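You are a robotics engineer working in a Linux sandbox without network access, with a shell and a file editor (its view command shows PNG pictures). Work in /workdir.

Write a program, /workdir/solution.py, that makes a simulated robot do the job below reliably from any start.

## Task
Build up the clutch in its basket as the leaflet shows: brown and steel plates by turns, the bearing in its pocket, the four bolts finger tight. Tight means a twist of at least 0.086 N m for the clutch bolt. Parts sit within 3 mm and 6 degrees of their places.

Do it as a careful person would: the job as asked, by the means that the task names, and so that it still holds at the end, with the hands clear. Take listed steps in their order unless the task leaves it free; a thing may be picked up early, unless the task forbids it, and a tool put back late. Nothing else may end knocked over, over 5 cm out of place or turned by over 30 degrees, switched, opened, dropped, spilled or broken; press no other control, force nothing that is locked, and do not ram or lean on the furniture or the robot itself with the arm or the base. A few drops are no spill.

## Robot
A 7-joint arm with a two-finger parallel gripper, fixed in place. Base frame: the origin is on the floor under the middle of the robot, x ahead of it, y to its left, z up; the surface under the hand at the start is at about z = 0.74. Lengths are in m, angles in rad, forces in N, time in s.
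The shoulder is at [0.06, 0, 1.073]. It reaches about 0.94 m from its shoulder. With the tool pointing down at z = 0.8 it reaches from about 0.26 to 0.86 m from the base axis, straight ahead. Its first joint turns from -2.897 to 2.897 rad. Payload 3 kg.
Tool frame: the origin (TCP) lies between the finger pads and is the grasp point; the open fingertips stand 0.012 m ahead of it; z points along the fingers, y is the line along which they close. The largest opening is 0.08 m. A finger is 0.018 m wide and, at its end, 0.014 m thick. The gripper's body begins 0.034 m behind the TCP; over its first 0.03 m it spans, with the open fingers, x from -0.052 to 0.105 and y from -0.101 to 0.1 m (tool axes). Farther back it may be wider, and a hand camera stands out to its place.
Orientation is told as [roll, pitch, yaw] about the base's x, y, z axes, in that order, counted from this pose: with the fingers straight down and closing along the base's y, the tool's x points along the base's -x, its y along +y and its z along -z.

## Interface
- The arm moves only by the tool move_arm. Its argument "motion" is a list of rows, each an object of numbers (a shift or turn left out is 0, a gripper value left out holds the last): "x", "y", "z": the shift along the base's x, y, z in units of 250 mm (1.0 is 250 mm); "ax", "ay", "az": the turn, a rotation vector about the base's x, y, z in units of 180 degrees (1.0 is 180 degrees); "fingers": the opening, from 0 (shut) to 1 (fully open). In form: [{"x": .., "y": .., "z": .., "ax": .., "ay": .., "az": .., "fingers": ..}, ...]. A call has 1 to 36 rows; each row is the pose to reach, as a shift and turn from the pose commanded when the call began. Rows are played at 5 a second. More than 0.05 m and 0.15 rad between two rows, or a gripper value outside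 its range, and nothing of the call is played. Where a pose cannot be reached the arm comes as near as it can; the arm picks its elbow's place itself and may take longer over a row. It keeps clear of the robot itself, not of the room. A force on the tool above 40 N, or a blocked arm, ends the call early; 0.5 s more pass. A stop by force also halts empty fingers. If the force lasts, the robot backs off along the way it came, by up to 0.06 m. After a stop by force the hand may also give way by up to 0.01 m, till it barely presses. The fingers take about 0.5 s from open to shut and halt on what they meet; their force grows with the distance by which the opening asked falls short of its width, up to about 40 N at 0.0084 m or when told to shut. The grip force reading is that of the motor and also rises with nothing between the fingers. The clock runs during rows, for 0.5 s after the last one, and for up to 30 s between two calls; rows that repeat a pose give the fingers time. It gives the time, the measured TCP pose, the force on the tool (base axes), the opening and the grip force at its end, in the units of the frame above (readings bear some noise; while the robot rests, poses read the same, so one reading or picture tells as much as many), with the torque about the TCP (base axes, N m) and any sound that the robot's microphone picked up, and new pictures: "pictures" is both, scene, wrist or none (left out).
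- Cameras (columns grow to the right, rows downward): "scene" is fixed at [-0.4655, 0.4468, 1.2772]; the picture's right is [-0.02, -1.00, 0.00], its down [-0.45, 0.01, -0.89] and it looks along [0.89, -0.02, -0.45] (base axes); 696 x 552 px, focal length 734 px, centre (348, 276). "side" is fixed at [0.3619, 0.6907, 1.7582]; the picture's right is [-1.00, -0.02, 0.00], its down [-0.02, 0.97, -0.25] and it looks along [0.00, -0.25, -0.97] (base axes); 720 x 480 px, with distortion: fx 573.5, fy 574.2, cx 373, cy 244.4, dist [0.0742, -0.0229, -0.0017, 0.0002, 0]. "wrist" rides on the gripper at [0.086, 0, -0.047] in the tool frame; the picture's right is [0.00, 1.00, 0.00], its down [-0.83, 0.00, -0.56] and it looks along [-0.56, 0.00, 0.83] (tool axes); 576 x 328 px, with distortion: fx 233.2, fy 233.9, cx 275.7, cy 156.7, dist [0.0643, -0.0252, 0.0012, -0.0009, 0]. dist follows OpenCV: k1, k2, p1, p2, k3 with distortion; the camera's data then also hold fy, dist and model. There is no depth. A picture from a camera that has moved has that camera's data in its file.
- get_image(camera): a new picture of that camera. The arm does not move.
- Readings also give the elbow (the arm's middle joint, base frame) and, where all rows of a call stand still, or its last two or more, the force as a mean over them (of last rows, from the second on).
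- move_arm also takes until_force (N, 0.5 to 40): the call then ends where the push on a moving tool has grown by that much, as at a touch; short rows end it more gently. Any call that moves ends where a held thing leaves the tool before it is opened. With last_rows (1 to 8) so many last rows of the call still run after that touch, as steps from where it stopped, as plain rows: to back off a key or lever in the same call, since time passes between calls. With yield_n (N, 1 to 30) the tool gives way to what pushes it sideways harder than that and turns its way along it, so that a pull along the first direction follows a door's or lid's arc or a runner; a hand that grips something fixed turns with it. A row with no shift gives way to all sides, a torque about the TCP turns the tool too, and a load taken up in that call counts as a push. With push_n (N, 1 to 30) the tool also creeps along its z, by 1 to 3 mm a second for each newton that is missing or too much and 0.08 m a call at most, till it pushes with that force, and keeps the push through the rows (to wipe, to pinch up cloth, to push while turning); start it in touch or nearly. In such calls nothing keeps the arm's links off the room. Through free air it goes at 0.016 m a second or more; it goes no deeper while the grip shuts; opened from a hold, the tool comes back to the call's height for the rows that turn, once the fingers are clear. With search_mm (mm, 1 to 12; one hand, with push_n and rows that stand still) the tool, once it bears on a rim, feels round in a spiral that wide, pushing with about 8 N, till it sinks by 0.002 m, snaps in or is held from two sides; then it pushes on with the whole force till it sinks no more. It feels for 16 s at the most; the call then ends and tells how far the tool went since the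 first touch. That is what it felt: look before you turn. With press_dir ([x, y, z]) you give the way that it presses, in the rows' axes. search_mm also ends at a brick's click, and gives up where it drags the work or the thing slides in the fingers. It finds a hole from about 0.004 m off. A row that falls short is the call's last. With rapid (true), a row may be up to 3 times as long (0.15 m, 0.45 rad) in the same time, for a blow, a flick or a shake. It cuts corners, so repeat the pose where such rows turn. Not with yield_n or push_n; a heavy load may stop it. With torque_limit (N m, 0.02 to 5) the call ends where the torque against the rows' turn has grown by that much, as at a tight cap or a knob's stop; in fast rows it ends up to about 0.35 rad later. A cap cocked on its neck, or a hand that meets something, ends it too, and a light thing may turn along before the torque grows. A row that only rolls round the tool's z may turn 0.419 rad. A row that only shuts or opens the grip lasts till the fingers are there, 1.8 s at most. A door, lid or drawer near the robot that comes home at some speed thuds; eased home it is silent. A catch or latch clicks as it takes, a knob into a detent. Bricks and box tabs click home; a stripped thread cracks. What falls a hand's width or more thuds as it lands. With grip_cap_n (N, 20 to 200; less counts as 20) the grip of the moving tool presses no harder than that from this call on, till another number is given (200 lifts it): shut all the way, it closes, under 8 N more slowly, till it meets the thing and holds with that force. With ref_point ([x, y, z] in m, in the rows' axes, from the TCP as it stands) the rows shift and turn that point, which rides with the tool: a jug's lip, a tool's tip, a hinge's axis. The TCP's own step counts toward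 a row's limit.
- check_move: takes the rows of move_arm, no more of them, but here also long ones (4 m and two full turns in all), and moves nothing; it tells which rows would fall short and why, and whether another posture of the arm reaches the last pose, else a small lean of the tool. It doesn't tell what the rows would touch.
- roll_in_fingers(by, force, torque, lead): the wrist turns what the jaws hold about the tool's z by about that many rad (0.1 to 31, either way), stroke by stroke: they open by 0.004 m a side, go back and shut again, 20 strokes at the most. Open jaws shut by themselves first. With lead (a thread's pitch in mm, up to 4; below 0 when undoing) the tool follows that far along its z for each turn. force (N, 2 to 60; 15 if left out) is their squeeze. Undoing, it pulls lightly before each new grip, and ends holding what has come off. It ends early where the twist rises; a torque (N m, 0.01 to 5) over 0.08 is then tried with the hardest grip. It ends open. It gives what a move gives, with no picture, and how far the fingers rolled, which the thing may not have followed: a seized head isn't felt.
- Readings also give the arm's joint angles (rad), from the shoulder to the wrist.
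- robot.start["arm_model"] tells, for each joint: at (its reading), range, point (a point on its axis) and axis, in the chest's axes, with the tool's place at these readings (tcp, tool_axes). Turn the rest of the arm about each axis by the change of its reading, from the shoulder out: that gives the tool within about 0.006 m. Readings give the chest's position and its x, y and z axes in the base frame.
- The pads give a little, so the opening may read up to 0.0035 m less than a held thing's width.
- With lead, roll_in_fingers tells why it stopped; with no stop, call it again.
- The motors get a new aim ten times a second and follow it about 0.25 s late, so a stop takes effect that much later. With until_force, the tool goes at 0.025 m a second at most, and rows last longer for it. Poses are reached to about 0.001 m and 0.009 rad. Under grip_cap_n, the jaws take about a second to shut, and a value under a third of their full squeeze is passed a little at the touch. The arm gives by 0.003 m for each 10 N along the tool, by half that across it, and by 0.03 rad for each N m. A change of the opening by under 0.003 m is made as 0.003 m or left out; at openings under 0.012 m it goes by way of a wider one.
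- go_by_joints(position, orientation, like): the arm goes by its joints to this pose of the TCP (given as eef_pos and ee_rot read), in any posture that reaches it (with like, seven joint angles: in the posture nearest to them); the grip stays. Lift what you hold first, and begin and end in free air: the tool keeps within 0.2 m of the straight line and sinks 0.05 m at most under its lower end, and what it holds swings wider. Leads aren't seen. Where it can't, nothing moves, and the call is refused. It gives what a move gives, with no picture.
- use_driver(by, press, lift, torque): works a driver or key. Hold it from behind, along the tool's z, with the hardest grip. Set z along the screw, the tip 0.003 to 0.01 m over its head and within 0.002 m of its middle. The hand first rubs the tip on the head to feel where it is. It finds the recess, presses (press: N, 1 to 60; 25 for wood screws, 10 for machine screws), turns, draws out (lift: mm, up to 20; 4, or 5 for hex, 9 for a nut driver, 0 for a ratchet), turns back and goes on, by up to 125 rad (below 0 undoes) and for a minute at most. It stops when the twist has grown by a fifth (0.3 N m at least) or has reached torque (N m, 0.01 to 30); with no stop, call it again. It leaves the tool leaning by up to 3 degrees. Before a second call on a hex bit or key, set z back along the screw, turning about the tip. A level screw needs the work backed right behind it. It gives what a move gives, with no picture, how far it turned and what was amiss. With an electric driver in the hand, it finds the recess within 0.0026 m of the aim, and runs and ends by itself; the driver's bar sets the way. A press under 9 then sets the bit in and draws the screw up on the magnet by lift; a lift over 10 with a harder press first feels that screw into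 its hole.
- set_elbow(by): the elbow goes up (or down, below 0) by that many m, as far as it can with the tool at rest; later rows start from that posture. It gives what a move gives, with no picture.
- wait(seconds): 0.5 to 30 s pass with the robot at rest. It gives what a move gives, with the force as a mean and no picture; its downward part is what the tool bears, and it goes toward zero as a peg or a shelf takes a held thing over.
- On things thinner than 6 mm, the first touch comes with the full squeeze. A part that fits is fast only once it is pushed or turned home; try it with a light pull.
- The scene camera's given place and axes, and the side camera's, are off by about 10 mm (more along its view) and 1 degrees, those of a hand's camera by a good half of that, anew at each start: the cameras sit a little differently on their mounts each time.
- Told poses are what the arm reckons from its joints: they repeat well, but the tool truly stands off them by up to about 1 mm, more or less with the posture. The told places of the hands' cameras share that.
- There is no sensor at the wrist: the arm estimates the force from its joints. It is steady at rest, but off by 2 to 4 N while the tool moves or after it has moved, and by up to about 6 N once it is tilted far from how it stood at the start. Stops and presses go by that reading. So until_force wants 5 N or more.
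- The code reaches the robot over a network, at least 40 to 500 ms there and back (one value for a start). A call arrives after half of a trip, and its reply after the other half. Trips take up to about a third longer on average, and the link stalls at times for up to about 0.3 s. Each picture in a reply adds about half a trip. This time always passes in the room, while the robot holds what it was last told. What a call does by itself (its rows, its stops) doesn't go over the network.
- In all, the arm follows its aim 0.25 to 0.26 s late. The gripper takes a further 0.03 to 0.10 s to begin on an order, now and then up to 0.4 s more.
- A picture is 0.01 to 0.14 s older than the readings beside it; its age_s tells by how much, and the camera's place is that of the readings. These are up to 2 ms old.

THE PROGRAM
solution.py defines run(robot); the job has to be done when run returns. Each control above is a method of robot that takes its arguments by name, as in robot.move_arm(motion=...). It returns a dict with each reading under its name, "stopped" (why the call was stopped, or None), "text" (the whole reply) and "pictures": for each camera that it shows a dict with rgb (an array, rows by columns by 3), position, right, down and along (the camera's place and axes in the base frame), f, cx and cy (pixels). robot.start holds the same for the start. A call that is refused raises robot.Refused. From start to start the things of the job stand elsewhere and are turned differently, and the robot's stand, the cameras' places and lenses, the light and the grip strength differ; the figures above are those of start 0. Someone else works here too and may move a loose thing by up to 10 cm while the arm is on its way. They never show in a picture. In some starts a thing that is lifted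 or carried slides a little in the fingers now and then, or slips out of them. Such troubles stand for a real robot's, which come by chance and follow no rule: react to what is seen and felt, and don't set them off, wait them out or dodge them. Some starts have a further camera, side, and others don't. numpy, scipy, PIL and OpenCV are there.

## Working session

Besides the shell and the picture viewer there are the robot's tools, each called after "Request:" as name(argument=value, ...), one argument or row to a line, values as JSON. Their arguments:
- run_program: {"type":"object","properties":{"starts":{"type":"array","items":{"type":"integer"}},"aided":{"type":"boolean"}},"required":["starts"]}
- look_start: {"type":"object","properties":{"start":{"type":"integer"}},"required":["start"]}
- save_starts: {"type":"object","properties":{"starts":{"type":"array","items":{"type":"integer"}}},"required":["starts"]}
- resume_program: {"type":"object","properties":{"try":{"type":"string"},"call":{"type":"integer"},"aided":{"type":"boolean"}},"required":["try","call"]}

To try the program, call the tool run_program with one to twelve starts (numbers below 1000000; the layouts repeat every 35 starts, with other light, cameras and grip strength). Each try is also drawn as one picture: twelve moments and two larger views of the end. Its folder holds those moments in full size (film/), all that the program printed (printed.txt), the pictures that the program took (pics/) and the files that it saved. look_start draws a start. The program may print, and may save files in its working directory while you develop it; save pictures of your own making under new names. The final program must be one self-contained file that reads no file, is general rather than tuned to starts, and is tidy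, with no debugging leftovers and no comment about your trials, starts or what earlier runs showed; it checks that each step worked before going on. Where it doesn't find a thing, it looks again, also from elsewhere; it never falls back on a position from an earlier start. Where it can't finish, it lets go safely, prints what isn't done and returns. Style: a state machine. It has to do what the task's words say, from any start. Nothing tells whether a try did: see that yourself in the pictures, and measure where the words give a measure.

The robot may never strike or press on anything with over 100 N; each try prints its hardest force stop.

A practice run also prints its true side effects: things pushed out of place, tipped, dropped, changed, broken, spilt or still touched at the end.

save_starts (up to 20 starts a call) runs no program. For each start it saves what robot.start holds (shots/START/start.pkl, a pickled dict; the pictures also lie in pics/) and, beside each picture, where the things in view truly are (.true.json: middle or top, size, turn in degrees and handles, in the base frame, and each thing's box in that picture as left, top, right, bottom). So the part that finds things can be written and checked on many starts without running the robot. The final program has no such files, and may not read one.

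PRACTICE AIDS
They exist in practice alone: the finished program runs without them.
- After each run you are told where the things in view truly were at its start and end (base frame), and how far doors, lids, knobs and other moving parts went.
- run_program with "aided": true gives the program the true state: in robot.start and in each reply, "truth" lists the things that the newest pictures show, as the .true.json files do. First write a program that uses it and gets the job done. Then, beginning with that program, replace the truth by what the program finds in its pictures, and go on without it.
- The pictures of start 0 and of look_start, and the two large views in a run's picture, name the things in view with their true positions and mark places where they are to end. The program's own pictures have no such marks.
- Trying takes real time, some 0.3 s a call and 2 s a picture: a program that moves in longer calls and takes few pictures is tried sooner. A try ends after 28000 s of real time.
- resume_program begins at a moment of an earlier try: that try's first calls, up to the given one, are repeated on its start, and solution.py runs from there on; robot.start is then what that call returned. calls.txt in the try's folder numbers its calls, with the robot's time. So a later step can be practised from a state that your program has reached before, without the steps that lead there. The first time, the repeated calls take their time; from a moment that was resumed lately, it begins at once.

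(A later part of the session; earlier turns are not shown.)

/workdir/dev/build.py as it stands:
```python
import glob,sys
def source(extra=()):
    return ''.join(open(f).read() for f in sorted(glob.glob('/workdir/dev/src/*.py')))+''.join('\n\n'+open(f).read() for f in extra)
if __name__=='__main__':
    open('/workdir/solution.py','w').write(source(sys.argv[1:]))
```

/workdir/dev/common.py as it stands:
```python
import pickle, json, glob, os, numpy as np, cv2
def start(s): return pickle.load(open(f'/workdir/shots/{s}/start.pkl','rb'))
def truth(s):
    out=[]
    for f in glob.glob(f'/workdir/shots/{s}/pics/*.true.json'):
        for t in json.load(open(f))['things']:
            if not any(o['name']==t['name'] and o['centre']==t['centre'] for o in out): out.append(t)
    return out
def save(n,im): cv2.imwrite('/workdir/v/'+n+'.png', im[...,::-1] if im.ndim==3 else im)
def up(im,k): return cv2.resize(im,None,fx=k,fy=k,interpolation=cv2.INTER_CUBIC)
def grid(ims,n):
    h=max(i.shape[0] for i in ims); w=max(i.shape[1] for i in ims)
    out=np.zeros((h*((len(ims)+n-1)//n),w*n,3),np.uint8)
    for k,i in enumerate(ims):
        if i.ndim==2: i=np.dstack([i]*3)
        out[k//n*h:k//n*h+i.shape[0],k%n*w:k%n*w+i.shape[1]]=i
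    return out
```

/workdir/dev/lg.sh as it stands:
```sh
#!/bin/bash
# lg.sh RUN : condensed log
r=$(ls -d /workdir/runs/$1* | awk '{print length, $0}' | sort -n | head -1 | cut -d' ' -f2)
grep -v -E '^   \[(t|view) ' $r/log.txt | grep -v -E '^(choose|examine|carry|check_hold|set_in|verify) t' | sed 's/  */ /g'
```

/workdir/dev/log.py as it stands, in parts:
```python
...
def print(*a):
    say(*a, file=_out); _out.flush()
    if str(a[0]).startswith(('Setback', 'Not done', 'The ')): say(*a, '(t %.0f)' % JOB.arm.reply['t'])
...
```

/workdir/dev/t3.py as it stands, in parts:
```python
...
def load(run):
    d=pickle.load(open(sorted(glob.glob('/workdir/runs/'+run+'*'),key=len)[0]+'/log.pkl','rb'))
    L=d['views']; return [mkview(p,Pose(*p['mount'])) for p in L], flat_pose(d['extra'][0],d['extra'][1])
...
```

```bash
cd /workdir/dev; L=/workdir/runs/027_start68/log.txt; n=$(grep -n 'held thing left' $L | head -1 | cut -d: -f1); sed -n "$((n-14)),$((n+75))p" $L | grep -v 'view' | sed 's/  */ /g; s/real [0-9]* //' | cut -c1-170
```

```text
 [t 643.9 n9 p [173.4 560.2 812.3] err [ 0.5 -0.3 0.3 1.7 1.1 2.1] F [-0.2, -1.1, 0.7, -0.2] w 80.0 g 0 {'stops so far': '1, the hardest at 40 N'}]
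 measure lifter plate q 0.86 at [-71.82 120.73 5.87] tilt 0.1
 grasp cost 0.39 own 0.00 final True twist 55 lean 0 r 564 yaw 88 room 54 obstruction 0.32 tips 0.9
pick t 644
 [t 646.9 n6 p [178.5 551.4 783. ] err [-0.3 -0.3 -0.9 1.8 -0.9 -0.1] F [0.0, -1.0, 1.3, -0.18] w 54.0 g 0 {'stops so far': '1, the hardest at 40 N'}]
 hover q 0.88 n 156 moved [ 0.14 0.08 0.02 -0.17 1.24 0.71]
 [t 648.6 n4 p [178.6 551.7 783.9] err [ 0.1 0.3 -0.1 0. 0. 0. ] F [-0.4, -0.5, 1.3, 0.05] w 54.0 g 0 {'stops so far': '1, the hardest at 40 N'}]
 [t 651.9 n13 p [178.3 552. 753.7] err [-0.2 0.6 0.7 0. 0. 0. ] F [-0.9, -0.8, 2.2, -0.17] w 54.0 g 0 {'stops so far': '1, the hardest at 40 N'}]
 [t 653.7 n2 p [178.3 552. 753.8] err [-0.2 0.6 0.8 0. 0. 0. ] F [-0.8, -0.7, 2.3, -0.16] w 43.1 g 26 {'stops so far': '1, the hardest at 40 N'}]
 [t 655.2 n4 p [178.7 551.8 778.2] err [0.2 0.4 0.2 0. 0. 0. ] F [0.3, 0.0, 0.7, 0.0] w 43.1 g 26 {'stops so far': '1, the hardest at 40 N'}]
carry t 655
 release at [ 0. 0. 79.], twist 71 lean 0 w 43.1
 [t 657.0 n13 p [194.3 547.7 839.7] err [-120.3 29.9 -6.1 -2. -0.7 -31.2] F [-0.5, -0.6, 0.5, -0.26] w 0.0 g 20 stopped in row 3: the held thing left the tool; the comman
Setback: the arm was stopped on its way: stopped in row 3: the held thing left the tool; the commanded pose is now the measured one
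recover t 657
 [t 659.9 n2 p [194.5 547.9 839.8] err [0. 0. 0. 0. 0. 0.] F [-0.4, -0.6, -0.5, -0.28] w 19.9 g 0 {'stops so far': '1, the hardest at 40 N'}]
 [t 661.2 n3 p [194.7 547.6 854.6] err [ 0.2 -0.3 -0.2 0. -0. 2. ] F [-0.6, -1.9, 0.7, -0.33] w 19.9 g 0 {'stops so far': '1, the hardest at 40 N'}]
verify t 661
 [t 664.0 n9 p [309.7 531.9 876.5] err [-0.2 -0.2 -0.2 -5.4 0.3 0.7] F [-1.3, -0.7, 1.6, -0.27] w 80.0 g 0 {'stops so far': '1, the hardest at 40 N'}]
 seated q 0.33 n 156 off [ 0.05 0.05 -4.01 0.21 0.82 -3.98]
 [t 668.7 n17 p [329.7 522.6 876.8] err [ 0. 0.1 0.1 1.6 -1.6 0.5] F [-0.2, -0.4, 2.7, -0.11] w 80.0 g 0 {'stops so far': '1, the hardest at 40 N'}]
 seated q 0.33 n 312 off [ 0.09 0.04 -3.98 0.64 0.86 -3.75]
 [t 675.8 n29 p [300.4 512.4 876.8] err [ 0.1 0.1 0.1 0. 0. -2.9] F [-0.3, -0.9, 1.0, -0.12] w 80.0 g 0 {'stops so far': '1, the hardest at 40 N'}]
 seated q 0.31 n 468 off [ 0.03 -0.1 -3.83 0.51 -0.07 -4.9 ]
Setback: the lifter plate does not sit in its place
recover t 676
 [t 679.2 n3 p [300.2 512.3 891.1] err [-0.2 -0.1 -0.7 0. 0. 0. ] F [-0.6, -0.5, 0.3, -0.13] w 80.0 g 0 {'stops so far': '1, the hardest at 40 N'}]
survey t 679
 [t 683.4 n16 p [ 17.8 529.2 830.6] err [-0.2 -0. -0.4 -4.1 1.5 3.5] F [0.8, -0.6, 1.6, -0.03] w 80.0 g 0 {'stops so far': '1, the hardest at 40 N'}]
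 [t 687.2 n13 p [109.4 463.4 831.8] err [-0.2 -0.1 0.8 2.4 -5.6 -1.3] F [1.1, -0.1, 0.0, -0.16] w 80.0 g 0 {'stops so far': '1, the hardest at 40 N'}]
 [t 690.5 n10 p [217.9 371.8 830.6] err [ 0.2 -0.1 -0.4 1.9 3.5 0.8] F [0.3, -1.8, 1.0, -0.02] w 80.0 g 0 {'stops so far': '1, the hardest at 40 N'}]
 [t 693.7 n10 p [331.5 279.9 830.6] err [ 0.2 -0.3 -0.4 0.3 -1.9 6.5] F [0.7, -1.1, 0.5, -0.14] w 80.0 g 0 {'stops so far': '1, the hardest at 40 N'}]
 [t 697.1 n11 p [449.9 358.4 838.3] err [-0.6 0.1 -0.1 0.1 1.9 -3.7] F [-0.3, -1.4, 1.2, -0.09] w 80.0 g 0 {'stops so far': '1, the hardest at 40 N'}]
 [t 701.3 n15 p [386.7 453.7 831.8] err [ 0.7 0.3 0.8 -0.4 2. -2.9] F [-0.9, 0.2, 0.9, -0.09] w 80.0 g 0 {'stops so far': '1, the hardest at 40 N'}]
 [t 705.0 n12 p [258.1 542.4 837.9] err [-0.4 -0.3 -0.5 -0.9 -2.9 6.5] F [-1.2, 0.6, 2.0, 0.13] w 80.0 g 0 {'stops so far': '1, the hardest at 40 N'}]
 [t 708.2 n10 p [179.1 647.1 831.2] err [ 0.2 0.3 0.2 -2.2 -3.8 -3.8] F [-1.5, 0.3, 1.5, -0.05] w 80.0 g 0 {'stops so far': '1, the hardest at 40 N'}]
 [t 711.4 n10 p [270.1 734.2 831.1] err [ 0.1 -0.4 0.1 2. 8.8 0.4] F [-2.6, -0.1, 2.0, -0.15] w 80.0 g 0 {'stops so far': '1, the hardest at 40 N'}]
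 [t 714.6 n10 p [371.5 624.3 830.6] err [-0.2 0.2 -0.4 3.9 -1.7 -1.6] F [-2.2, 0.2, 2.7, -0.21] w 80.0 g 0 {'stops so far': '1, the hardest at 40 N'}]
 [t 717.8 n10 p [471.4 512.8 831.6] err [-0. -0.2 0.6 -6.4 -1.6 2.8] F [-3.0, 0.4, 1.3, -0.18] w 80.0 g 0 {'stops so far': '1, the hardest at 40 N'}]
 [t 721.0 n10 p [569.6 402.9 831. ] err [ 0.4 0.4 -0. 3.6 -2.5 -0.3] F [-2.5, 0.1, 1.9, -0.24] w 80.0 g 0 {'stops so far': '1, the hardest at 40 N'}]
choose t 721
 measure lifter plate q 0.88 at [-69.23 119.62 6.03] tilt 0.1
examine t 721
 [t 728.4 n23 p [189.8 594.2 807. ] err [-0.5 -0.2 -0.1 1.2 -3.8 -3.5] F [0.3, -1.2, 1.9, -0.04] w 80.0 g 0 {'stops so far': '1, the hardest at 40 N'}]
 [t 731.4 n9 p [183.4 562.2 811.6] err [ 0. -0.3 -0.4 -2.2 -0.6 3.4] F [-0.8, 0.0, 1.6, -0.1] w 80.0 g 0 {'stops so far': '1, the hardest at 40 N'}]
 measure lifter plate q 0.90 at [-69.34 119.51 6.06] tilt 0.1
 grasp cost 0.77 own 0.70 final True twist 57 lean 20 r 566 yaw 90 room 54 obstruction 0.00 tips 1.0
pick t 731
 [t 735.8 n13 p [181.5 553. 786.4] err [ 0.4 0.1 -0.1 0.2 1.3 -4.3] F [0.7, -1.6, 1.0, -0.1] w 54.0 g 0 {'stops so far': '1, the hardest at 40 N'}]
 hover q 0.88 n 156 moved [ 0.01 -0.1 -0.01 -0.18 0.84 0.75]
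 [t 739.4 n13 p [181.1 553.4 756.1] err [-0.4 0.4 0.7 0. 0. 0. ] F [0.1, -1.2, 2.0, -0.12] w 54.0 g 0 {'stops so far': '1, the hardest at 40 N'}]
 [t 740.3 n2 p [180.6 553.9 757.3] err [-0.9 0.9 1.9 2. -2. -1. ] F [1.4, -0.3, 3.2, -0.29] w 39.9 g 0 stopped in row 1: the force on the tool passed its limit at 40 N (t
 [t 741.8 n4 p [180.8 553.4 781.1] err [ 0.2 -0.5 -1.2 0.7 -0.7 0.3] F [-0.3, -1.4, 0.3, -0.03] w 39.9 g 0 {'stops so far': '2, the hardest at 40 N'}]
carry t 742
 release at [ 0. 0. 79.], twist 71 lean 20 w 39.9
 [t 745.1 n12 p [315.2 518.3 847.4] err [ 0.8 0.3 -0.6 0.4 -1.1 -3.7] F [0.8, -0.8, 1.8, -0.16] w 39.9 g 0 {'stops so far': '2, the hardest at 40 N'}]
check_hold t 745
 hold same 0.21 n 123 other 0.25 n 121 [ 4.98 0.31 -1.42 1.46 132.48 -8. ]
 in hand q 0.21 n 123 moved [ 1.02 -0.28 -0.41 0.86 -31.3 -17.19] slide 1.0
set_in t 745
 [t 747.0 n4 p [313.6 518.1 848.1] err [-0.6 -0.2 -0.3 0. 0. 0. ] F [0.5, -1.4, 1.4, -0.12] w 39.9 g 0 {'stops so far': '2, the hardest at 40 N'}]
 [t 748.5 n4 p [314.4 518.1 848.3] err [-0.8 -0.2 -0.1 0. 0. 0. ] F [0.5, -1.9, 1.1, -0.09] w 39.9 g 0 {'stops so far': '2, the hardest at 40 N'}]
 off by [-0.01 0.11 0.25 0.35 -1.07 -3.73]
 [t 751.0 n9 p [314.8 518.1 829.4] err [-0.4 -0.2 0. 0. 0. 0. ] F [0.4, -2.5, 1.9, -0.18] w 39.9 g 0 {'stops so far': '2, the hardest at 40 N'}]
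 part at [ 0.36 -0.2 79.35]
 [t 752.1 n2 p [314.8 518.1 829.5] err [-0.4 -0.2 0.1 0. 0. 0. ] F [0.4, -2.5, 1.8, -0.17] w 46.9 g 0 {'stops so far': '2, the hardest at 40 N'}]
 [t 753.6 n4 p [314.8 518. 852.9] err [-0.4 -0.3 -0.5 0. 0. 0. ] F [0.1, -1.1, 0.9, -0.07] w 46.9 g 0 {'stops so far': '2, the hardest at 40 N'}]
verify t 754
 [t 756.1 n8 p [300.7 523.8 877.1] err [-0.3 -0.3 0.4 -0. 0. 5.3] F [-0.9, -1.0, 1.5, 0.11] w 80.0 g 0 {'stops so far': '2, the hardest at 40 N'}]
```

View /workdir/runs/027_start68/film.png

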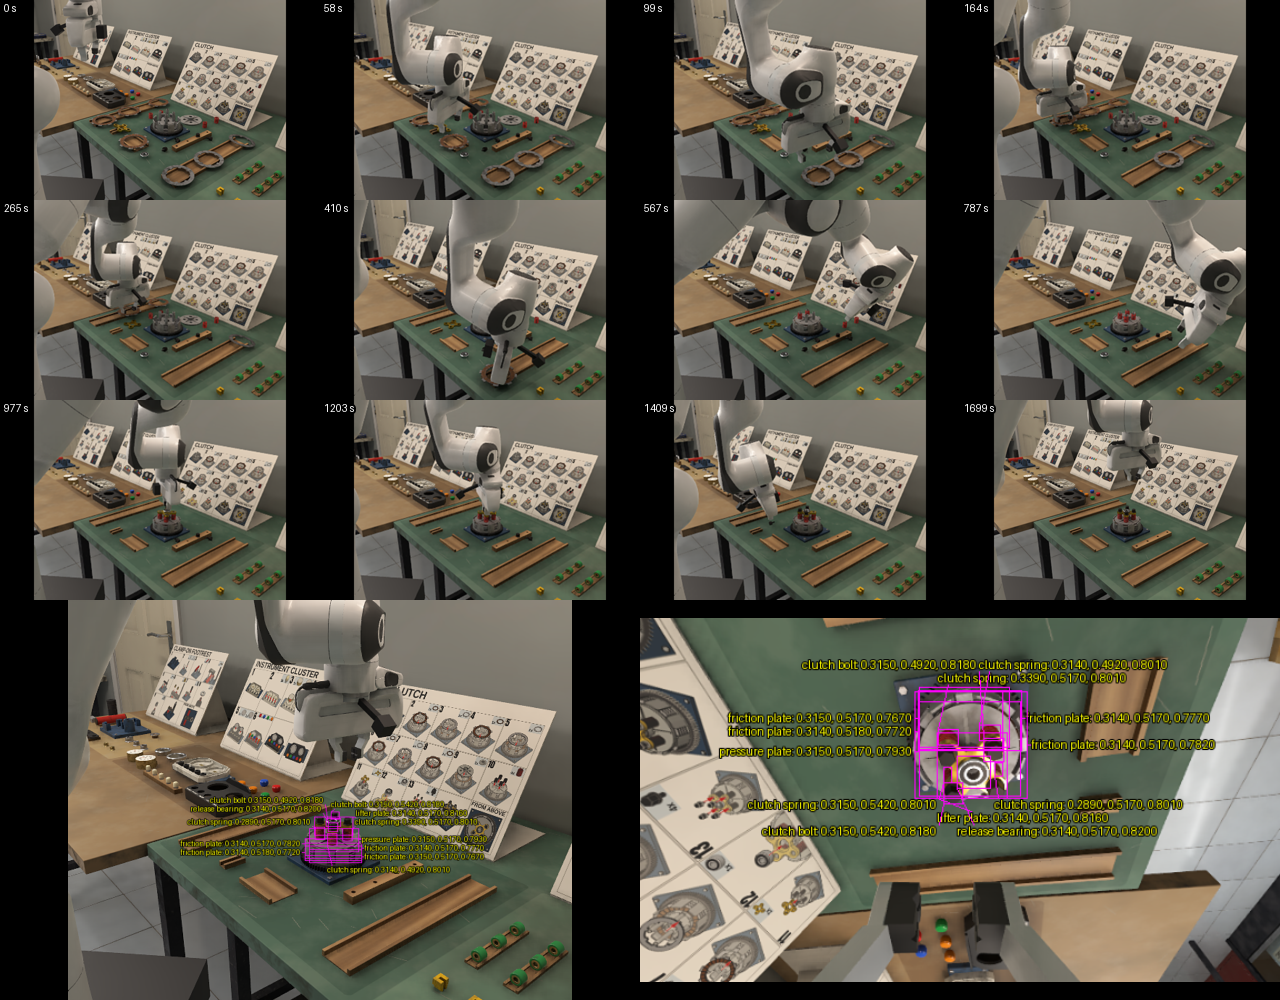

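```bash
cd /workdir/dev; cat > ctx.sh <<'E'
#!/bin/bash
# ctx.sh RUN PATTERN BEFORE AFTER [NTH] : log around a match
L=/workdir/runs/$1/log.txt
n=$(grep -n "$2" $L | sed -n "${5:-1}p" | cut -d: -f1)
sed -n "$((n-$3)),$((n+$4))p" $L | grep -v '\[view' | sed "s/  */ /g; s/real [0-9]* //; s/{'stops so far[^}]*}//; s/; the commanded pose.*//; s/ (the readings are.*//" | cut -c1-170
E
chmod +x ctx.sh; ./ctx.sh 027_start68 'sit in its place' 8 0 2; ./lg.sh 027_start68 | awk '/sit in its place/{c++} c==2{print; n++} n>22{exit}' | cut -c1-150; echo; ./ctx.sh 027_start68 'cannot be set in' 16 8;  echo; ./ctx.sh 027_start68 'get at the steel' 9 0; echo; ./ctx.sh 027_start68 'get at the bolt' 10 0; echo; ./ctx.sh 027_start47 'no viewpoint' 12 3
```

```text
 seated q 0.33 n 156 off [-0.28 0.51 -0.7 0.15 -0.3 2.18]
 [t 760.8 n17 p [321. 531.3 876.2] err [-0.7 -0.1 -0.5 4.5 -2.2 0.1] F [-0.4, -0.7, 0.6, -0.37] w 80.0 g 0 ]
 seated q 0.30 n 312 off [-0.06 0.07 -4.14 0.52 -0.9 3.14]
 [t 765.5 n17 p [329.5 511.3 876.6] err [ 0.5 0.6 -0.1 6.7 4.5 5.9] F [0.2, 0.0, 1.4, -0.12] w 80.0 g 0 ]
 seated q 0.30 n 468 off [-0.09 0.04 -4.77 -0.99 2.21 0.16]
Setback: the lifter plate does not sit in its place
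Setback: the lifter plate does not sit in its place
recover t 766
survey t 769
 measure lifter plate q 0.82 at [-68.79 122.5 5.98] tilt 0.2
 measure lifter plate q 0.88 at [-68.68 122.72 5.84] tilt 0.0
 grasp cost 1.03 own 0.35 final True twist -33 lean 10 r 567 yaw -1 room 54 obstruction 0.00 tips 0.8
pick t 824
 hover q 0.89 n 156 moved [ 0.12 0.06 0.04 -0.1 0.08 -0.19]
 release at [ 0. 0. 79.], twist 71 lean 10 w 43.3
 hold same 0.79 n 119 other 0.80 n 119 [-0.33 -0.04 0.27 -1. -8.55 -0.53]
 in hand q 0.79 n 119 moved [-0.23 -0.04 0.19 -1.24 -7.98 -0.63] slide 0.3
 off by [-0.26 -0.28 -0.08 4.16 0.15 2.87]
 part at [-0.5 0.29 79.33]
 seated q 0.83 n 156 off [-0.08 -0.56 0.48 -0.14 -1.42 2.43]
 measure bearing q 0.81 at [-164.59 -84.86 9.41] tilt 0.1
 measure bearing q 0.10 at [226.99 157.68 20.03] tilt 0.0
 measure bearing q 0.24 at [227.32 50.59 20.13] tilt 0.0
 measure bearing q 0.17 at [224.98 -50.06 16.33] tilt 36.7
 measure bearing q 0.26 at [65.65 19. 19.18] tilt 0.0
 measure bearing q 0.28 at [ 46.5 -47.33 18.63] tilt 22.5
 measure bearing q 0.11 at [-212.45 300.51 9.99] tilt 0.0
 measure bearing q 0.74 at [-164.85 -84.8 9.75] tilt 0.1
 grasp cost 0.38 own 0.35 final True twist 45 lean 10 r 396 yaw 60 room 34 obstruction 0.00 tips 5.2

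examine t 133
 [t 138.0 n17 p [ 21.2 561. 812.4] err [ 0.3 -0.4 -0.8 0. 2. -1.5] F [0.1, -0.4, 0.8, -0.35] w 80.0 g 0 ]
 [t 141.0 n9 p [ 53.5 561.4 818.8] err [ 0. 0.1 0.6 -0. -0. 4.5] F [0.0, -1.5, 0.7, -0.05] w 80.0 g 0 ]
 measure brown plate q 0.78 at [-146.26 209.23 12.82] tilt 0.3
 rack 0.41 at [-120.78 221.91 0. ] yaw -0
 grasp cost 2.03 own 0.00 final True twist 44 lean 0 r 561 yaw 89 room 31 obstruction 1.39 tips 7.3
pick t 141
 [t 145.3 n11 p [ 63.3 560.9 784.2] err [-0.3 -0.5 -0.2 -2.7 1.4 -2. ] F [-0.6, -0.6, 1.2, -0.21] w 30.8 g 0 ]
 hover q 0.76 n 144 moved [ 0.2 -0.58 0.32 -0.49 -0.52 1.89]
 [t 148.5 n11 p [ 63.4 561. 758.7] err [ 0.1 0.1 -0.5 0. 0. 0. ] F [-1.3, -0.7, 0.8, -0.15] w 30.8 g 0 ]
 [t 154.4 n2 p [ 63.4 561. 758.8] err [ 0.1 0.1 -0.4 0. 0. 0. ] F [-1.2, -0.9, 1.0, -0.16] w 41.6 g 0 ]
 [t 155.9 n4 p [ 63. 561.4 784.4] err [-0.3 0.5 0.2 0.7 2.1 0. ] F [-0.6, 0.4, 0.1, -0.35] w 41.6 g 0 ]
carry t 156
Setback: the brown plate cannot be set in as it is held
recover t 156
 [t 159.0 n3 p [ 63.4 561.5 798.7] err [ 0.4 0. -0.6 0. 0. 0. ] F [-1.3, 0.2, -0.5, -0.05] w 41.6 g 0 ]
put_down t 159
 [t 160.9 n5 p [ 63.8 560.6 788.7] err [ 0.3 -0.5 0. -0. 0. -0. ] F [-0.7, -0.4, 0.7, -0.13] w 41.6 g 0 ]
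 [t 164.0 n12 p [ 64.2 561.2 760.2] err [ 0.4 0.6 -0.5 0. 0. 0. ] F [0.4, -0.3, 0.7, -0.18] w 41.6 g 0 ]
 [t 165.5 n2 p [ 64.2 561.2 760.3] err [ 0.4 0.6 -0.4 0. 0. 0. ] F [0.5, -0.3, 0.9, -0.19] w 28.9 g 0 ]
 [t 167.2 n5 p [ 64.1 560.7 792.6] err [ 0.3 0.1 -0.1 0. 0. 0. ] F [-1.3, -0.5, -0.2, -0.34] w 28.9 g 0 ]
examine t 167

 measure steel plate q 0.88 at [ 144.65 -228.8 10.11] tilt 10.1
 rack 0.67 at [ 70.41 -226.54 0. ] yaw -0
 grasp cost 5.08 own 0.00 final True twist -0 lean 10 r 694 yaw -4 room 26 obstruction 4.71 tips 1.8
pick t 291
 [t 296.5 n17 p [580.3 458.7 786.7] err [ 0.1 -0.2 0.1 3.3 2. -0.2] F [-1.1, -0.9, 0.8, -0.08] w 25.6 g 0 ]
 hover q 0.82 n 143 moved [-0.2 -0.03 0.05 -0.52 2.05 1.51]
 [t 299.4 n12 p [579.8 458.8 764.3] err [-0.5 0.1 7.6 -2.1 -0.5 0.3] F [-0.7, -0.4, 1.8, -0.02] w 25.5 g 0 stopped in row 9: the force on the tool changed by as much as w
Setback: the fingers do not get at the steel plate

 [t 1331.3 n9 p [458.5 464.4 814.1] err [ 0. 0.1 0.7 -2.1 0.9 -2.2] F [0.3, -0.4, -0.1, -0.24] w 80.0 g 0 ]
 measure bolt q 0.47 at [ 71.2 -146.56 8.25] tilt 93.6
 grasp cost 4.03 own 0.21 final True twist 129 lean 12 r 624 yaw 132 room 22 obstruction 2.89 tips 1.3
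pick t 1331
 [t 1334.4 n6 p [478.2 463.7 785.4] err [ 0.1 -0.2 -0.6 1.9 -1.5 2.5] F [0.7, 0.0, 2.3, -0.06] w 21.9 g 0 ]
 hover q 0.40 n 46 moved [ 0.51 0.05 -0.16 -0. -0.33 1.25]
 [t 1337.3 n13 p [477.8 464.8 766.5] err [-0.4 1.1 12.1 1. 0.9 -0.2] F [-0.1, -0.6, 3.0, -0.04] w 21.9 g 0 stopped in row 10: the force on the tool changed by as much as 
Setback: the fingers do not get at the bolt

 [t 815.1 n5 p [576.1 495.1 867. ] err [ 0.1 0.2 0.1 -2. 5. -1.7] F [0.4, -0.3, -2.3, -0.03] w 80.2 g 0 ]
 seated q 0.79 n 156 off [ 0.04 -0.26 0.2 -1.74 1.61 5.3 ]
choose t 815
 measure bearing q 0.84 at [-191.02 -87.84 9.68] tilt 0.1
 measure bearing q 0.61 at [ 235.91 -197.68 17.14] tilt 34.6
 measure bearing q 0.84 at [242.85 89.4 15.72] tilt 36.3
 measure bearing q 0.97 at [ 237.09 -173.48 17.29] tilt 35.5
 measure bearing q 0.54 at [242.6 11.95 15.64] tilt 35.4
 measure bearing q 0.97 at [ 238.13 -146.68 17.26] tilt 35.6
 measure bearing q 0.30 at [52.08 44.98 14.63] tilt 28.9
examine t 815
Setback: no viewpoint is within reach
recover t 815
 [t 819.9 n3 p [576.1 495.2 882.5] err [-0.1 0.2 0.4 0. 0. 0. ] F [0.5, 0.5, -2.3, -0.12] w 80.2 g 0 ]
survey t 820
```

```bash
cd /workdir/dev; for s in 36 39 44 47 59 62 68; do echo "== $s"; awk '/^tighten t/{printf "\n T%s:", $3} /tighten w/{printf " %s", $3}' /workdir/runs/027_start$s/log.txt; echo; awk '/^run_down/{r=1; n=0} /stroke w/{n++} /seated q/&&r{gsub(/[\[\]]/," "); printf "strokes %d q %s z %s; ", n, $3, $9; r=0}' /workdir/runs/027_start$s/log.txt; echo; done; grep -h 'force on the tool passed' /workdir/runs/027_start{36,39,53,68}/log.txt | cut -c1-150
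```

```text
== 36

 T1632: 10.9 10.9 10.9 10.9 10.9 10.9 10.9 10.9 10.9 10.9 10.9 10.9 10.9 10.9 10.9 10.9 10.9 10.9 10.9 10.9 10.9 10.9 10.9 10.9 10.9 10.9 10.9 10.6 11.6 11.9
 T1686: 10.6 10.6 10.6 10.6 10.6 10.6 10.6 10.6 10.6 10.6 10.6 10.9 10.9 10.9 10.9 10.9 11.2 12.2
 T1724: 10.6 10.6 10.6 10.6 10.6 10.6 10.6 10.6 10.6 10.6 10.6 10.6 10.6 10.6 10.6 10.6 10.6 10.6 10.6 10.6 10.6 10.6 10.9 10.6 11.6 12.2
 T1775: 10.6 10.6 10.6 10.6 10.6 10.6 10.6 10.6 10.6 10.6 10.6 10.6 10.6 10.6 10.6 10.6 10.6 10.6 10.6 10.6 10.6 10.6 10.6 10.9 10.9 10.9 10.9 11.6 11.9
 T1835:
strokes 11 q 0.63 z -0.51; strokes 11 q 0.65 z 1.11; strokes 11 q 0.62 z 0.89; strokes 11 q 0.64 z 0.17; 
== 39

 T1315: 10.8 10.8 10.8 10.8 10.8 10.8 10.8 10.8 10.8 10.8 10.8 10.8 10.8 10.8 10.8 10.8 10.8 10.8 11.0 11.0 11.0 11.0 11.3 11.5 12.0 12.2
 T1355: 10.8 10.8 10.8 10.8 10.8 10.8 10.8 10.8 10.8 10.8 10.8 10.8 10.8 10.8 10.8 10.8 10.8 11.0 11.0 11.0 11.0 11.5 12.2
 T1395: 11.0 11.0 11.0 11.0 10.8 10.8 10.8 10.8 10.8 10.8 10.8 10.8 10.8 10.8 10.8 10.8 10.8 10.8 11.0 11.0 11.8 12.2
 T1430: 10.8 10.8 10.8 10.8 10.8 10.8 10.8 10.8 10.8 10.8 10.8 10.8 10.8 10.8 10.8 10.8 10.8 10.8 10.8 10.8 10.8 11.0 11.3 11.8 12.5
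 T1468:
strokes 11 q 0.64 z 0.04; strokes 11 q 0.58 z 0.95; strokes 11 q 0.66 z 0.9; strokes 11 q 0.62 z 0.28; 
== 44

 T1271: 12.4 12.4 12.4 12.4 12.4 12.4 12.4 12.4 12.4 12.4 12.4 12.4 12.4 12.4 12.0 10.9 10.9 10.9 10.9 10.9 10.9 10.9 10.9 10.9 10.9 10.9 10.9 10.9 11.7 12.3
 T1313: 10.9 10.9 10.9 10.9 10.9 10.9 10.9 10.9 10.9 10.9 10.9 10.9 10.9 10.9 10.9 10.9 10.9 11.1 11.2 11.8 12.2
 T1349: 12.2 12.2 12.2 12.2 12.2 12.2 12.2 12.2 12.2 12.2 12.2 12.2 12.2 12.2 12.2 12.2 12.2 12.2 11.5 10.9 10.9 10.9 10.9 11.4 12.0
 T1389: 10.9 10.9 10.9 10.9 10.9 10.9 10.9 10.9 10.9 10.9 10.9 10.9 10.9 10.9 10.9 10.9 10.9 10.9 10.9 10.9 11.2 11.8 12.2
 T1426:
strokes 11 q 0.69 z 1.75; strokes 11 q 0.56 z 0.93; strokes 11 q 0.64 z 1.63; strokes 11 q 0.63 z 0.9; 
== 47

 T1614: 11.0 11.0 11.0 11.0 11.0 11.0 11.0 11.0 11.0 11.0 11.0 11.0 11.0 11.0 11.0 11.0 11.0 11.0 11.0 11.0 11.8 12.2
 T1657: 11.0 11.0 11.0 11.0 11.0 11.0 11.0 11.0 11.0 11.0 11.0 11.0 11.0 11.0 11.0 11.0 11.0 11.0 11.0 11.4 12.2
 T1702: 11.0 11.0 11.0 11.0 11.0 11.0 11.0 11.0 11.0 11.0 11.0 11.0 11.0 11.0 11.0 11.0 11.0 11.0 11.0 11.0 11.8 12.2
 T1745: 11.0 11.0 11.0 11.0 11.0 11.0 11.0 11.0 11.0 11.0 11.0 11.0 11.0 11.0 11.0 11.0 11.0 11.0 11.0 11.0 11.8 12.2
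 T1787:
strokes 11 q 0.63 z 0.12; strokes 11 q 0.65 z -1.42; strokes 11 q 0.71 z 0.12; strokes 11 q 0.64 z 0.04; 
== 59

 T1459: 10.9 10.9 10.9 10.9 10.9 10.9 10.9 10.9 10.9 10.9 10.9 10.9 10.9 10.9 10.9 10.9 10.9 10.9 10.9 11.2 11.5 12.0
 T1504: 10.9 10.9 10.9 10.9 10.9 10.9 10.9 10.9 10.9 10.9 10.9 10.9 10.9 10.9 10.9 10.9 10.9 10.9 10.9 10.9 10.9 11.2 11.8 12.3
 T1551: 10.9 10.9 10.9 10.9 10.9 10.9 10.9 10.9 10.9 10.9 10.9 10.9 10.9 10.9 10.9 10.9 10.9 10.9 10.9 10.9 11.2 11.8 12.3
 T1593: 10.9 10.9 10.9 10.9 10.9 10.9 10.9 10.9 10.9 10.9 10.9 10.9 10.9 10.9 10.9 10.9 10.9 10.9 10.9 10.9 11.2 11.8 12.3
 T1636:
strokes 11 q 0.67 z 0.19; strokes 11 q 0.60 z 1.76; strokes 11 q 0.65 z -0.64; strokes 11 q 0.71 z -0.55; 
== 62

 T1538: 10.8 10.8 10.8 10.8 10.8 10.8 10.8 10.8 10.8 10.8 10.8 10.8 10.8 10.8 10.8 10.8 10.8 10.8 11.2 10.8 11.6 12.0
 T1582: 10.8 10.8 10.8 10.8 10.8 10.8 10.8 10.8 10.8 10.8 10.8 10.8 10.8 10.8 10.8 10.8 10.8 10.8 11.2 11.2 12.0
 T1621: 10.8 10.8 10.8 10.8 10.8 10.8 10.8 10.8 10.8 10.8 10.8 10.8 10.8 10.8 10.8 10.8 10.8 10.8 10.8 11.2 11.6 12.0
 T1658: 10.8 10.8 10.8 10.8 10.8 10.8 10.8 10.8 10.8 10.8 10.8 10.8 10.8 10.8 10.8 10.8 10.8 10.8 10.8 11.2 11.2 12.0
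 T1703:
strokes 11 q 0.67 z 0.09; strokes 11 q 0.63 z 0.76; strokes 11 q 0.67 z 0.19; strokes 11 q 0.64 z -0.72; 
== 68

 T1536: 11.0 11.0 11.0 10.8 10.8 10.8 10.8 10.8 10.8 10.8 10.8 10.8 10.8 10.8 11.0 11.0 11.0 11.0 11.0 11.0 11.0 11.0 11.0 11.2 11.8 12.3
 T1578: 10.8 10.8 10.8 10.8 10.8 10.8 10.8 10.8 10.8 10.8 10.8 10.8 10.8 10.8 10.8 10.8 11.0 11.0 11.0 11.2 12.0 12.3
 T1617: 10.8 10.8 10.8 10.8 10.8 10.8 10.8 10.8 10.8 10.8 10.8 10.8 10.8 10.8 10.8 10.8 10.8 10.8 10.8 11.0 11.2 12.2
 T1656: 10.8 10.8 10.8 10.8 10.8 10.8 10.8 10.8 10.8 10.8 10.8 10.8 10.8 10.8 10.8 10.8 10.8 10.8 10.8 10.8 10.8 11.0 11.0 11.4 12.2
 T1696:
strokes 11 q 0.69 z 0.7; strokes 11 q 0.67 z -0.67; strokes 11 q 0.66 z 0.76; strokes 11 q 0.68 z 0.08; 
   [t 583.3 real 570 n2 p [419.3 792.7 768.2] err [ 0.7  0.4  2.   2.9  0.1 -0.1] F [-1.3, 2.3, 1.4, -0.31] w 45.2 g 0 stopped in row 1: the force on 
   [t 561.9 real 751 n3 p [349.4 484.6 832.8] err [ -1.1   0.4  -4.1  -4.   -6.8 -10.4] F [-0.4, -0.6, -0.8, 0.24] w 24.7 g 26 stopped in row 3: the f
   [t 637.0 real 694 n2 p [383.4 406.9 756.1] err [-0.6 -0.2 -0.6 -0.3 -2.4 -1.1] F [0.4, -0.5, 1.6, 0.07] w 12.2 g 40 stopped in row 1: the force on 
   [t 410.5 real 441 n12 p [368.9 244.1 763.9] err [ 0.4 -0.2  1.4  0.   0.   0. ] F [-0.5, -0.3, 0.7, -0.14] w 41.6 g 0 stopped in row 11: the force 
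   [t 740.3 real 745 n2 p [180.6 553.9 757.3] err [-0.9  0.9  1.9  2.  -2.  -1. ] F [1.4, -0.3, 3.2, -0.29] w 39.9 g 0 stopped in row 1: the force on 
```

```bash
cd /workdir/dev; python3 - <<'E'
import re,numpy as np
for s in (36,39,44,47,59,62,68):
    runs=[];g=[]
    for l in open(f'/workdir/runs/027_start{s}/log.txt'):
        if l.startswith('tighten t'): runs.append([])
        m=re.search(r'tighten w (\S+) torque (\S+)',l)
        if m: runs[-1].append((float(m[1]),float(m[2])))
        m=re.search(r' g (\d+)',l)
        if m and runs: g.append(int(m[1]))
    print(s,'g',max(g))
    for r in runs[:4]:
        r=np.array(r); print('   free %.2f+-%.2f'%(np.median(r[2:-5,1]),np.std(r[2:-5,1])),' last',r[-6:,1])
E
./ctx.sh 027_start39 'force on the tool passed' 10 6; ./ctx.sh 027_start68 'force on the tool passed' 8 6 1;  ./ctx.sh 027_start53 'force on the tool passed' 3 8 1; ./ctx.sh 027_start36 'force on the tool passed' 8 8 1
```

```text
36 g 41
   free -0.01+-0.12  last [0.09 0.16 0.18 0.24 0.11 0.08]
   free -0.07+-0.11  last [ 0.1   0.14 -0.05  0.26  0.25  0.3 ]
   free -0.07+-0.08  last [-0.12 -0.12  0.06  0.19  0.01  0.  ]
   free -0.11+-0.10  last [-0.05  0.37  0.19  0.1   0.    0.19]
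39 g 27
   free 0.05+-0.12  last [ 0.07  0.22  0.21  0.33 -0.02  0.06]
   free 0.04+-0.09  last [0.1  0.1  0.12 0.27 0.03 0.04]
   free 0.05+-0.10  last [-0.17  0.01  0.25  0.33  0.1   0.1 ]
   free 0.01+-0.08  last [-0.02  0.1   0.08  0.24 -0.05  0.01]
44 g 31
   free 0.11+-0.07  last [ 0.18  0.13  0.19  0.13  0.14 -0.06]
   free 0.10+-0.05  last [0.1  0.23 0.2  0.34 0.17 0.16]
   free 0.03+-0.08  last [-0.07  0.13  0.03  0.12  0.2  -0.11]
   free 0.07+-0.06  last [ 0.09 -0.02 -0.15  0.42  0.12  0.06]
47 g 30
   free -0.15+-0.13  last [ 0.06  0.    0.05  0.23 -0.02  0.05]
   free -0.06+-0.09  last [-0.01  0.08  0.27  0.08  0.    0.1 ]
   free -0.16+-0.08  last [-0.1  -0.06  0.02  0.15  0.03 -0.03]
   free -0.12+-0.07  last [-0.09  0.01  0.12  0.23  0.3   0.02]
59 g 28
   free 0.02+-0.09  last [0.13 0.17 0.18 0.2  0.18 0.07]
   free 0.03+-0.09  last [0.1  0.12 0.11 0.27 0.07 0.05]
   free 0.04+-0.08  last [ 0.   -0.02  0.16  0.28  0.01  0.15]
   free 0.01+-0.06  last [0.04 0.14 0.19 0.13 0.21 0.09]
62 g 33
   free 0.03+-0.07  last [0.06 0.3  0.14 0.31 0.19 0.04]
   free 0.07+-0.05  last [0.04 0.13 0.21 0.29 0.3  0.24]
   free 0.02+-0.07  last [ 0.01 -0.03  0.21  0.29  0.14  0.13]
   free 0.01+-0.07  last [0.04 0.06 0.23 0.18 0.17 0.16]
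68 g 26
   free -0.08+-0.10  last [-0.21  0.08 -0.01  0.19  0.02 -0.1 ]
   free -0.05+-0.07  last [-0.02  0.23 -0.21 -0.09  0.18 -0.18]
   free -0.09+-0.09  last [-0.21 -0.23 -0.16  0.15  0.02  0.04]
   free -0.10+-0.08  last [-0.07 -0.07 -0.05  0.06  0.2  -0.14]
check_hold t 548
 hold same 0.65 n 70 other 0.64 n 69 [ 0.7 0.05 -0.74 3.79 -42.94 1.85]
 in hand q 0.65 n 70 moved [ 0.27 0.04 -0.42 3.86 -51.58 2.05] slide 0.6
set_in t 548
 [t 549.5 n4 p [349.6 483.5 850.9] err [-0.3 -0.2 1.2 2.4 5.1 -0.9] F [0.6, -0.6, -0.2, 0.01] w 24.5 g 26 ]
 [t 551.0 n4 p [350.2 484. 849.4] err [ 0.3 0.3 0.7 -2.6 7. -1.1] F [-0.3, -0.1, -0.8, 0.09] w 24.5 g 25 ]
 off by [ 0.35 0.61 -0.56 -3.96 1.75 4.01]
 [t 552.9 n8 p [350.5 484.2 836.9] err [ 0.6 0.5 5.2 -2.6 7. -1.1] F [-0.6, -1.6, -0.8, 0.2] w 24.5 g 26 stopped in row 6: the force on the tool changed by as much as was
 part at [ 1. 0.1 88.94]
 [t 561.9 n3 p [349.4 484.6 832.8] err [ -1.1 0.4 -4.1 -4. -6.8 -10.4] F [-0.4, -0.6, -0.8, 0.24] w 24.7 g 26 stopped in row 3: the force on the tool passed its limit at 
 searched, part at [ 0.51 1.11 84.85]
 [t 563.1 n2 p [349.4 484.6 832.8] err [0. 0. 0. 0. 0. 0.] F [-0.2, -0.6, -0.6, 0.23] w 31.7 g 0 ]
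 [t 564.5 n4 p [349.6 484.8 856.2] err [ 0.2 0.2 -0.6 0. 0. 0. ] F [-0.6, 0.1, -0.7, -0.13] w 31.7 g 0 ]
verify t 564
 [t 566.7 n7 p [348.9 491.2 881.7] err [ 0.3 -0.3 -0.3 -1.9 -0.5 0.7] F [-1.1, -0.9, -0.1, 0.07] w 79.7 g 0 ]
 hover q 0.71 n 156 moved [-0.01 -0.65 -0.15 2.67 0.3 -2.36]
 [t 391.3 n4 p [260.5 768.1 784.8] err [ 0. -0.1 0.1 -0. 0. 0.7] F [-1.6, -0.2, 2.2, -0.19] w 30.8 g 0 ]
 [t 394.0 n10 p [260.3 767.6 761.4] err [-0.2 -0.6 0.7 -0. 0. 0.7] F [-1.4, 0.1, 1.6, -0.23] w 30.8 g 0 ]
 [t 399.9 n2 p [260.3 767.6 761.4] err [-0.2 -0.6 0.7 -1.5 -1.3 0.7] F [-1.5, 0.2, 1.6, -0.22] w 41.6 g 0 ]
 [t 401.4 n4 p [260.3 767.8 786.4] err [-0.2 -0.4 0.7 -0. 0. 0.7] F [-1.5, -0.3, 0.1, -0.39] w 41.6 g 0 ]
put_down t 401
 [t 407.6 n26 p [368.5 244.3 790.5] err [-0.7 -0.1 0.5 2. -3.7 -3. ] F [0.1, -1.2, 0.0, -0.3] w 41.6 g 0 ]
 [t 410.5 n12 p [368.9 244.1 763.9] err [ 0.4 -0.2 1.4 0. 0. 0. ] F [-0.5, -0.3, 0.7, -0.14] w 41.6 g 0 stopped in row 11: the force on the tool passed its limit at 40 N
 [t 411.8 n2 p [369.3 243.9 763.9] err [ 0.4 -0.2 0. 0. 0. 0. ] F [-1.0, 0.1, 1.3, -0.34] w 28.7 g 0 ]
 [t 413.4 n5 p [368.8 244. 795.6] err [-0.1 -0.1 -0.3 0. 0. 0. ] F [-1.9, -0.5, -0.1, -0.29] w 28.7 g 0 ]
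examine t 413
 [t 417.0 n13 p [340.6 277.7 813.4] err [ 0.2 -0. 0.5 4.2 -2.1 0.1] F [-0.4, -0.1, 0.1, -0.19] w 80.0 g 0 ]
 [t 420.0 n9 p [361. 252.4 816.9] err [ 0.3 0.1 -1. 0.6 5.6 4.5] F [-1.7, -0.8, 1.1, -0.12] w 80.0 g 0 ]
 [t 630.8 n4 p [384.1 407.8 786.3] err [ 0.1 0.7 -0.4 -0.3 -2.4 -0.1] F [0.4, -1.6, 0.3, 0.07] w 20.8 g 0 ]
 [t 632.5 n4 p [384.3 407.8 787.3] err [ 0.3 0.7 -0.4 -0.3 -2.4 -1.1] F [0.5, -1.5, 0.2, 0.04] w 20.8 g 0 ]
 [t 636.0 n13 p [383.9 407.7 756.2] err [-0.1 0.6 -0.5 -0.3 -2.4 -0.1] F [-0.6, -0.5, 2.5, 0.11] w 20.8 g 0 ]
 [t 637.0 n2 p [383.4 406.9 756.1] err [-0.6 -0.2 -0.6 -0.3 -2.4 -1.1] F [0.4, -0.5, 1.6, 0.07] w 12.2 g 40 stopped in row 1: the force on the tool passed its limit at 40
 [t 638.7 n4 p [383.7 406.8 780.7] err [ 0.3 -0.1 -0.4 0. 0. 0. ] F [0.0, -0.3, 0.9, -0.15] w 12.2 g 40 ]
put_down t 639
 [t 643.1 n16 p [435.6 287.6 786. ] err [ 0. 0.3 -0.2 -6.1 1.3 0.4] F [-0.8, -0.6, -0.1, 0.15] w 12.2 g 40 ]
 [t 646.3 n12 p [435.5 287. 756.3] err [-0.1 -0.6 0.3 0. 0. 0. ] F [-0.9, -0.3, 0.6, 0.13] w 12.2 g 40 ]
 [t 647.7 n2 p [435.5 287. 756.3] err [-0.1 -0.6 0.3 0. 0. 0. ] F [-0.9, -0.3, 0.7, 0.13] w 20.3 g 0 ]
 [t 649.5 n5 p [435.6 286.9 796.4] err [ 0. -0.7 0.4 0. -0. -2. ] F [-1.4, -1.5, -0.4, -0.11] w 20.3 g 0 ]
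examine t 650
 [t 653.1 n12 p [408.2 331.1 814. ] err [0. 0.2 0.7 8.1 1.1 4.9] F [-0.2, -0.3, 1.6, 0.18] w 80.1 g 0 ]
 rack 0.31 at [ 99.96 221.65 0. ] yaw -0
 grasp cost 7.70 own 4.27 final False twist 160 lean 45 r 870 yaw 180 room 31 obstruction 0.23 tips 11.4
pick t 573
 [t 577.4 n9 p [417.6 792.3 787.2] err [-0.6 -0.4 0.3 2.3 2.2 8.3] F [-1.6, 1.1, -0.3, -0.1] w 31.4 g 0 ]
 hover q 0.83 n 112 moved [ 0.21 -0.05 -0.17 -0.02 -1.44 0.96]
 [t 579.6 n4 p [418.5 792.6 787.3] err [-0.1 0.3 0.1 0. -0. -0.3] F [-1.7, 1.3, 0.0, -0.15] w 31.4 g 0 ]
 [t 582.2 n9 p [419.1 792.4 766.6] err [ 0.5 0.1 0.4 0. -0. -0.3] F [-1.0, 1.4, 0.3, -0.06] w 31.4 g 0 ]
 [t 583.3 n2 p [419.3 792.7 768.2] err [ 0.7 0.4 2. 2.9 0.1 -0.1] F [-1.3, 2.3, 1.4, -0.31] w 45.2 g 0 stopped in row 1: the force on the tool passed its limit at 40 N
 [t 584.9 n4 p [418.8 792.2 792.2] err [-0.5 -0.5 -1. -2.4 0.4 0.6] F [-1.2, 1.7, -1.0, -0.38] w 43.2 g 0 ]
put_down t 585
 [t 588.6 n12 p [323.5 699. 795.6] err [-0.5 -0.5 -0.7 1.7 2.2 -0.3] F [-1.2, 0.7, -1.4, -0.18] w 43.2 g 0 ]
 [t 591.9 n12 p [323.6 699.3 767. ] err [ 0.1 0.3 -0.6 0. 0. 0. ] F [-0.1, 2.0, -1.1, -0.52] w 43.2 g 0 ]
 [t 593.1 n2 p [323.6 699.3 767.1] err [ 0.1 0.3 -0.5 0. 0. 0. ] F [-0.3, 2.0, -1.2, -0.53] w 29.4 g 0 ]
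 [t 594.7 n4 p [323.3 698.8 790.7] err [-0.2 -0.2 -0.9 0. 0. 0. ] F [-0.5, 2.1, -1.3, -0.41] w 29.4 g 0 ]
examine t 595
 [t 597.8 n9 p [291.6 689.4 815.1] err [-0.1 0.7 -0.4 -1.8 -6.3 -2.3] F [-0.4, 1.2, 0.7, -0.22] w 79.9 g 0 ]
```

```bash
cd /workdir/dev; cat t3.py S.py sheet.py | head -90; python3 - <<'E'
import pickle
d=pickle.load(open('/workdir/runs/024_start3/log.pkl','rb'))
v=d['views'][5]
print(len(d['views']), v.keys())
t=v['truth']
print(type(t), len(t) if t else None)
if t:
    for x in (t if isinstance(t,list) else t.items()):
        if 'bolt' in str(x) or 'rack' in str(x): print(x)
    print([x['name'] if isinstance(x,dict) else x for x in t])
E
grep -B1 'in hand' /workdir/runs/02{1,2,4}_start3/log.txt | cut -c1-150 | grep -v '^--' | head -50
```

```text
from S import *
def load(run):
    d=pickle.load(open(sorted(glob.glob('/workdir/runs/'+run+'*'),key=len)[0]+'/log.pkl','rb'))
    L=d['views']; return [mkview(p,Pose(*p['mount'])) for p in L], flat_pose(d['extra'][0],d['extra'][1])
if __name__=='__main__':
    V,basket=load('012'); sh=bolt_shape(); ims=[]
    hold = Pose([0, 0, 0.012 - 0.0045 + 0.0105], hand_turn(0))
    for i,g in [(0,basket@flat_pose([0,-.002,.085])),(1,basket@flat_pose([0,-.002,.085])),(2,basket@flat_pose([0,-.002,.085])),(3,V[3].tool@hold),(4,V[4].tool@hold),(5,V[5].tool@hold),(6,basket@flat_pose(POSTS[0]+Z*.084)),(7,basket@flat_pose(POSTS[0]+Z*.083))]:
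        f=fit_shape([V[i]],sh,g,spread(1.5,1.5,2,.1))
        print(i,f.pose.step_from(g)*1e3,f.quality,f.count)
        V[i].rgb=255*(V[i].rgb/255)**.6
        ims.append(draw(V[i],[(sh,g),(sh,f.pose)],6,420))
    save('a',grid(ims,4))
from common import *
import build
open('/workdir/dev/_all.py','w').write(build.source())
from _all import *
np.set_printoptions(suppress=True,linewidth=170,precision=2)
NOM=Pose([.086,0,-.0479],np.array([[0,1,0],[-.827,0,-.5622],[-.5622,0,.827]]).T)
def mkview(p,mount): return View(p,Pose(p['p'],p['R']),p['w'],mount)
def draw(view,items,k=3,size=None,gain=1.0,centre=None):
    im=np.clip(up(view.rgb,k)*gain,0,255).astype(np.uint8); allp=[]
    for n,(shape,pose) in enumerate(items):
        _,px,nr,b=seen_outline(view,shape,pose); allp.append(px)
        for q,m in zip(px,nr):
            c=(q+.5)*k-.5; t=np.array([m[1],-m[0]])*1.5
            cv2.line(im,tuple(((c-t)*16).astype(int)),tuple(((c+t)*16).astype(int)),[(255,255,0),(0,255,255),(255,0,255)][n%3],1,cv2.LINE_AA,4)
    if size:
        a=allp[0] if len(allp[0]) else view.project(items[0][1].p)[None]; c=((a.min(0)+a.max(0))/2 if centre is None else view.project(centre))*k
        im=cv2.getRectSubPix(im,(size,size),(float(round(c[0]))+.5,float(round(c[1]))+.5))
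    return im
from common import *
import sys
run=sorted(glob.glob('/workdir/runs/*'))[-1] if sys.argv[1]=='-' else glob.glob('/workdir/runs/'+sys.argv[1])[0]
L=pickle.load(open(run+'/log.pkl','rb'))['views']
idx=[]
for a in sys.argv[2].split(','):
    idx+=list(range(*map(int,a.split(':')))) if ':' in a else [int(a)]
k=float(sys.argv[3]) if len(sys.argv)>3 else 1
box=list(map(int,sys.argv[4].split(','))) if len(sys.argv)>4 else [0,0,576,328]
ims=[]
for i in idx:
    if i>=len(L): break
    im=L[i]['rgb'][box[1]:box[3],box[0]:box[2]]; im=np.clip(up(im,k)*min(1.6,100/np.median(L[i]['rgb'][...,1])),0,255).astype(np.uint8)
    cv2.putText(im,str(i),(3,18),0,.6,(255,255,0),2); ims.append(im)
save('a',grid(ims,min(len(ims),max(1,1750//ims[0].shape[1]))))
48 dict_keys(['position', 'right', 'down', 'along', 'f', 'cx', 'cy', 'fy', 'dist', 'model', 'age_s', 'rgb', 'p', 'R', 'w', 'truth', 'q', 't', 'mount'])
<class 'NoneType'> None
/workdir/runs/021_start3/log.txt-   [view 17]
/workdir/runs/021_start3/log.txt:   in hand q 0.68 n 131 moved [-0.49  0.1   0.23 -2.88 12.32  1.64]
/workdir/runs/021_start3/log.txt-   [view 31]
/workdir/runs/021_start3/log.txt:   in hand q 0.62 n 70 moved [ 0.83 -0.02 -0.75  3.69 -9.58  1.52]
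/workdir/runs/022_start3/log.txt-   [view 20]
/workdir/runs/022_start3/log.txt:   in hand q 0.28 n 15 moved [-0.19  0.2  -0.17 -0.04  1.74 -0.36]
/workdir/runs/022_start3/log.txt-   [view 21]
/workdir/runs/022_start3/log.txt:   in hand q 0.49 n 29 moved [-0.19 -0.04  0.03  8.05 -2.34 -0.06]
/workdir/runs/022_start3/log.txt-   [view 38]
/workdir/runs/022_start3/log.txt:   in hand q 0.34 n 16 moved [-0.48  0.22 -0.82 -0.22  2.42 -4.51]
/workdir/runs/022_start3/log.txt-   [view 39]
/workdir/runs/022_start3/log.txt:   in hand q 0.38 n 29 moved [-0.68 -0.15 -0.18  1.17  2.65 -0.07]
/workdir/runs/022_start3/log.txt-   [view 47]
/workdir/runs/022_start3/log.txt:   in hand q 0.26 n 15 moved [-0.46 -0.46 -0.82 -0.12  1.5   0.82]
/workdir/runs/022_start3/log.txt-   [view 48]
/workdir/runs/022_start3/log.txt:   in hand q 0.46 n 29 moved [-0.26 -0.05  0.16  7.86 -1.77  0.01]
/workdir/runs/022_start3/log.txt-   [view 56]
/workdir/runs/022_start3/log.txt:   in hand q 0.36 n 17 moved [-0.84 -0.08 -1.3   0.36 10.4  -3.79]
/workdir/runs/022_start3/log.txt-   [view 57]
/workdir/runs/022_start3/log.txt:   in hand q 0.52 n 29 moved [-0.15 -0.09  0.19  2.98 -2.38 -0.03]
/workdir/runs/024_start3/log.txt-   [view 29]
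/workdir/runs/024_start3/log.txt:   in hand q 0.31 n 14 moved [ 0.02  0.01 -0.02 -0.51 -0.53 -4.74]
/workdir/runs/024_start3/log.txt-   [view 30]
/workdir/runs/024_start3/log.txt:   in hand q 0.46 n 31 moved [ 0.08 -0.09 -0.18  6.84 -6.81 -0.04]
/workdir/runs/024_start3/log.txt-   [view 47]
/workdir/runs/024_start3/log.txt:   in hand q 0.27 n 14 moved [-0.94  0.01 -1.34  0.04  4.8  -2.36]
```

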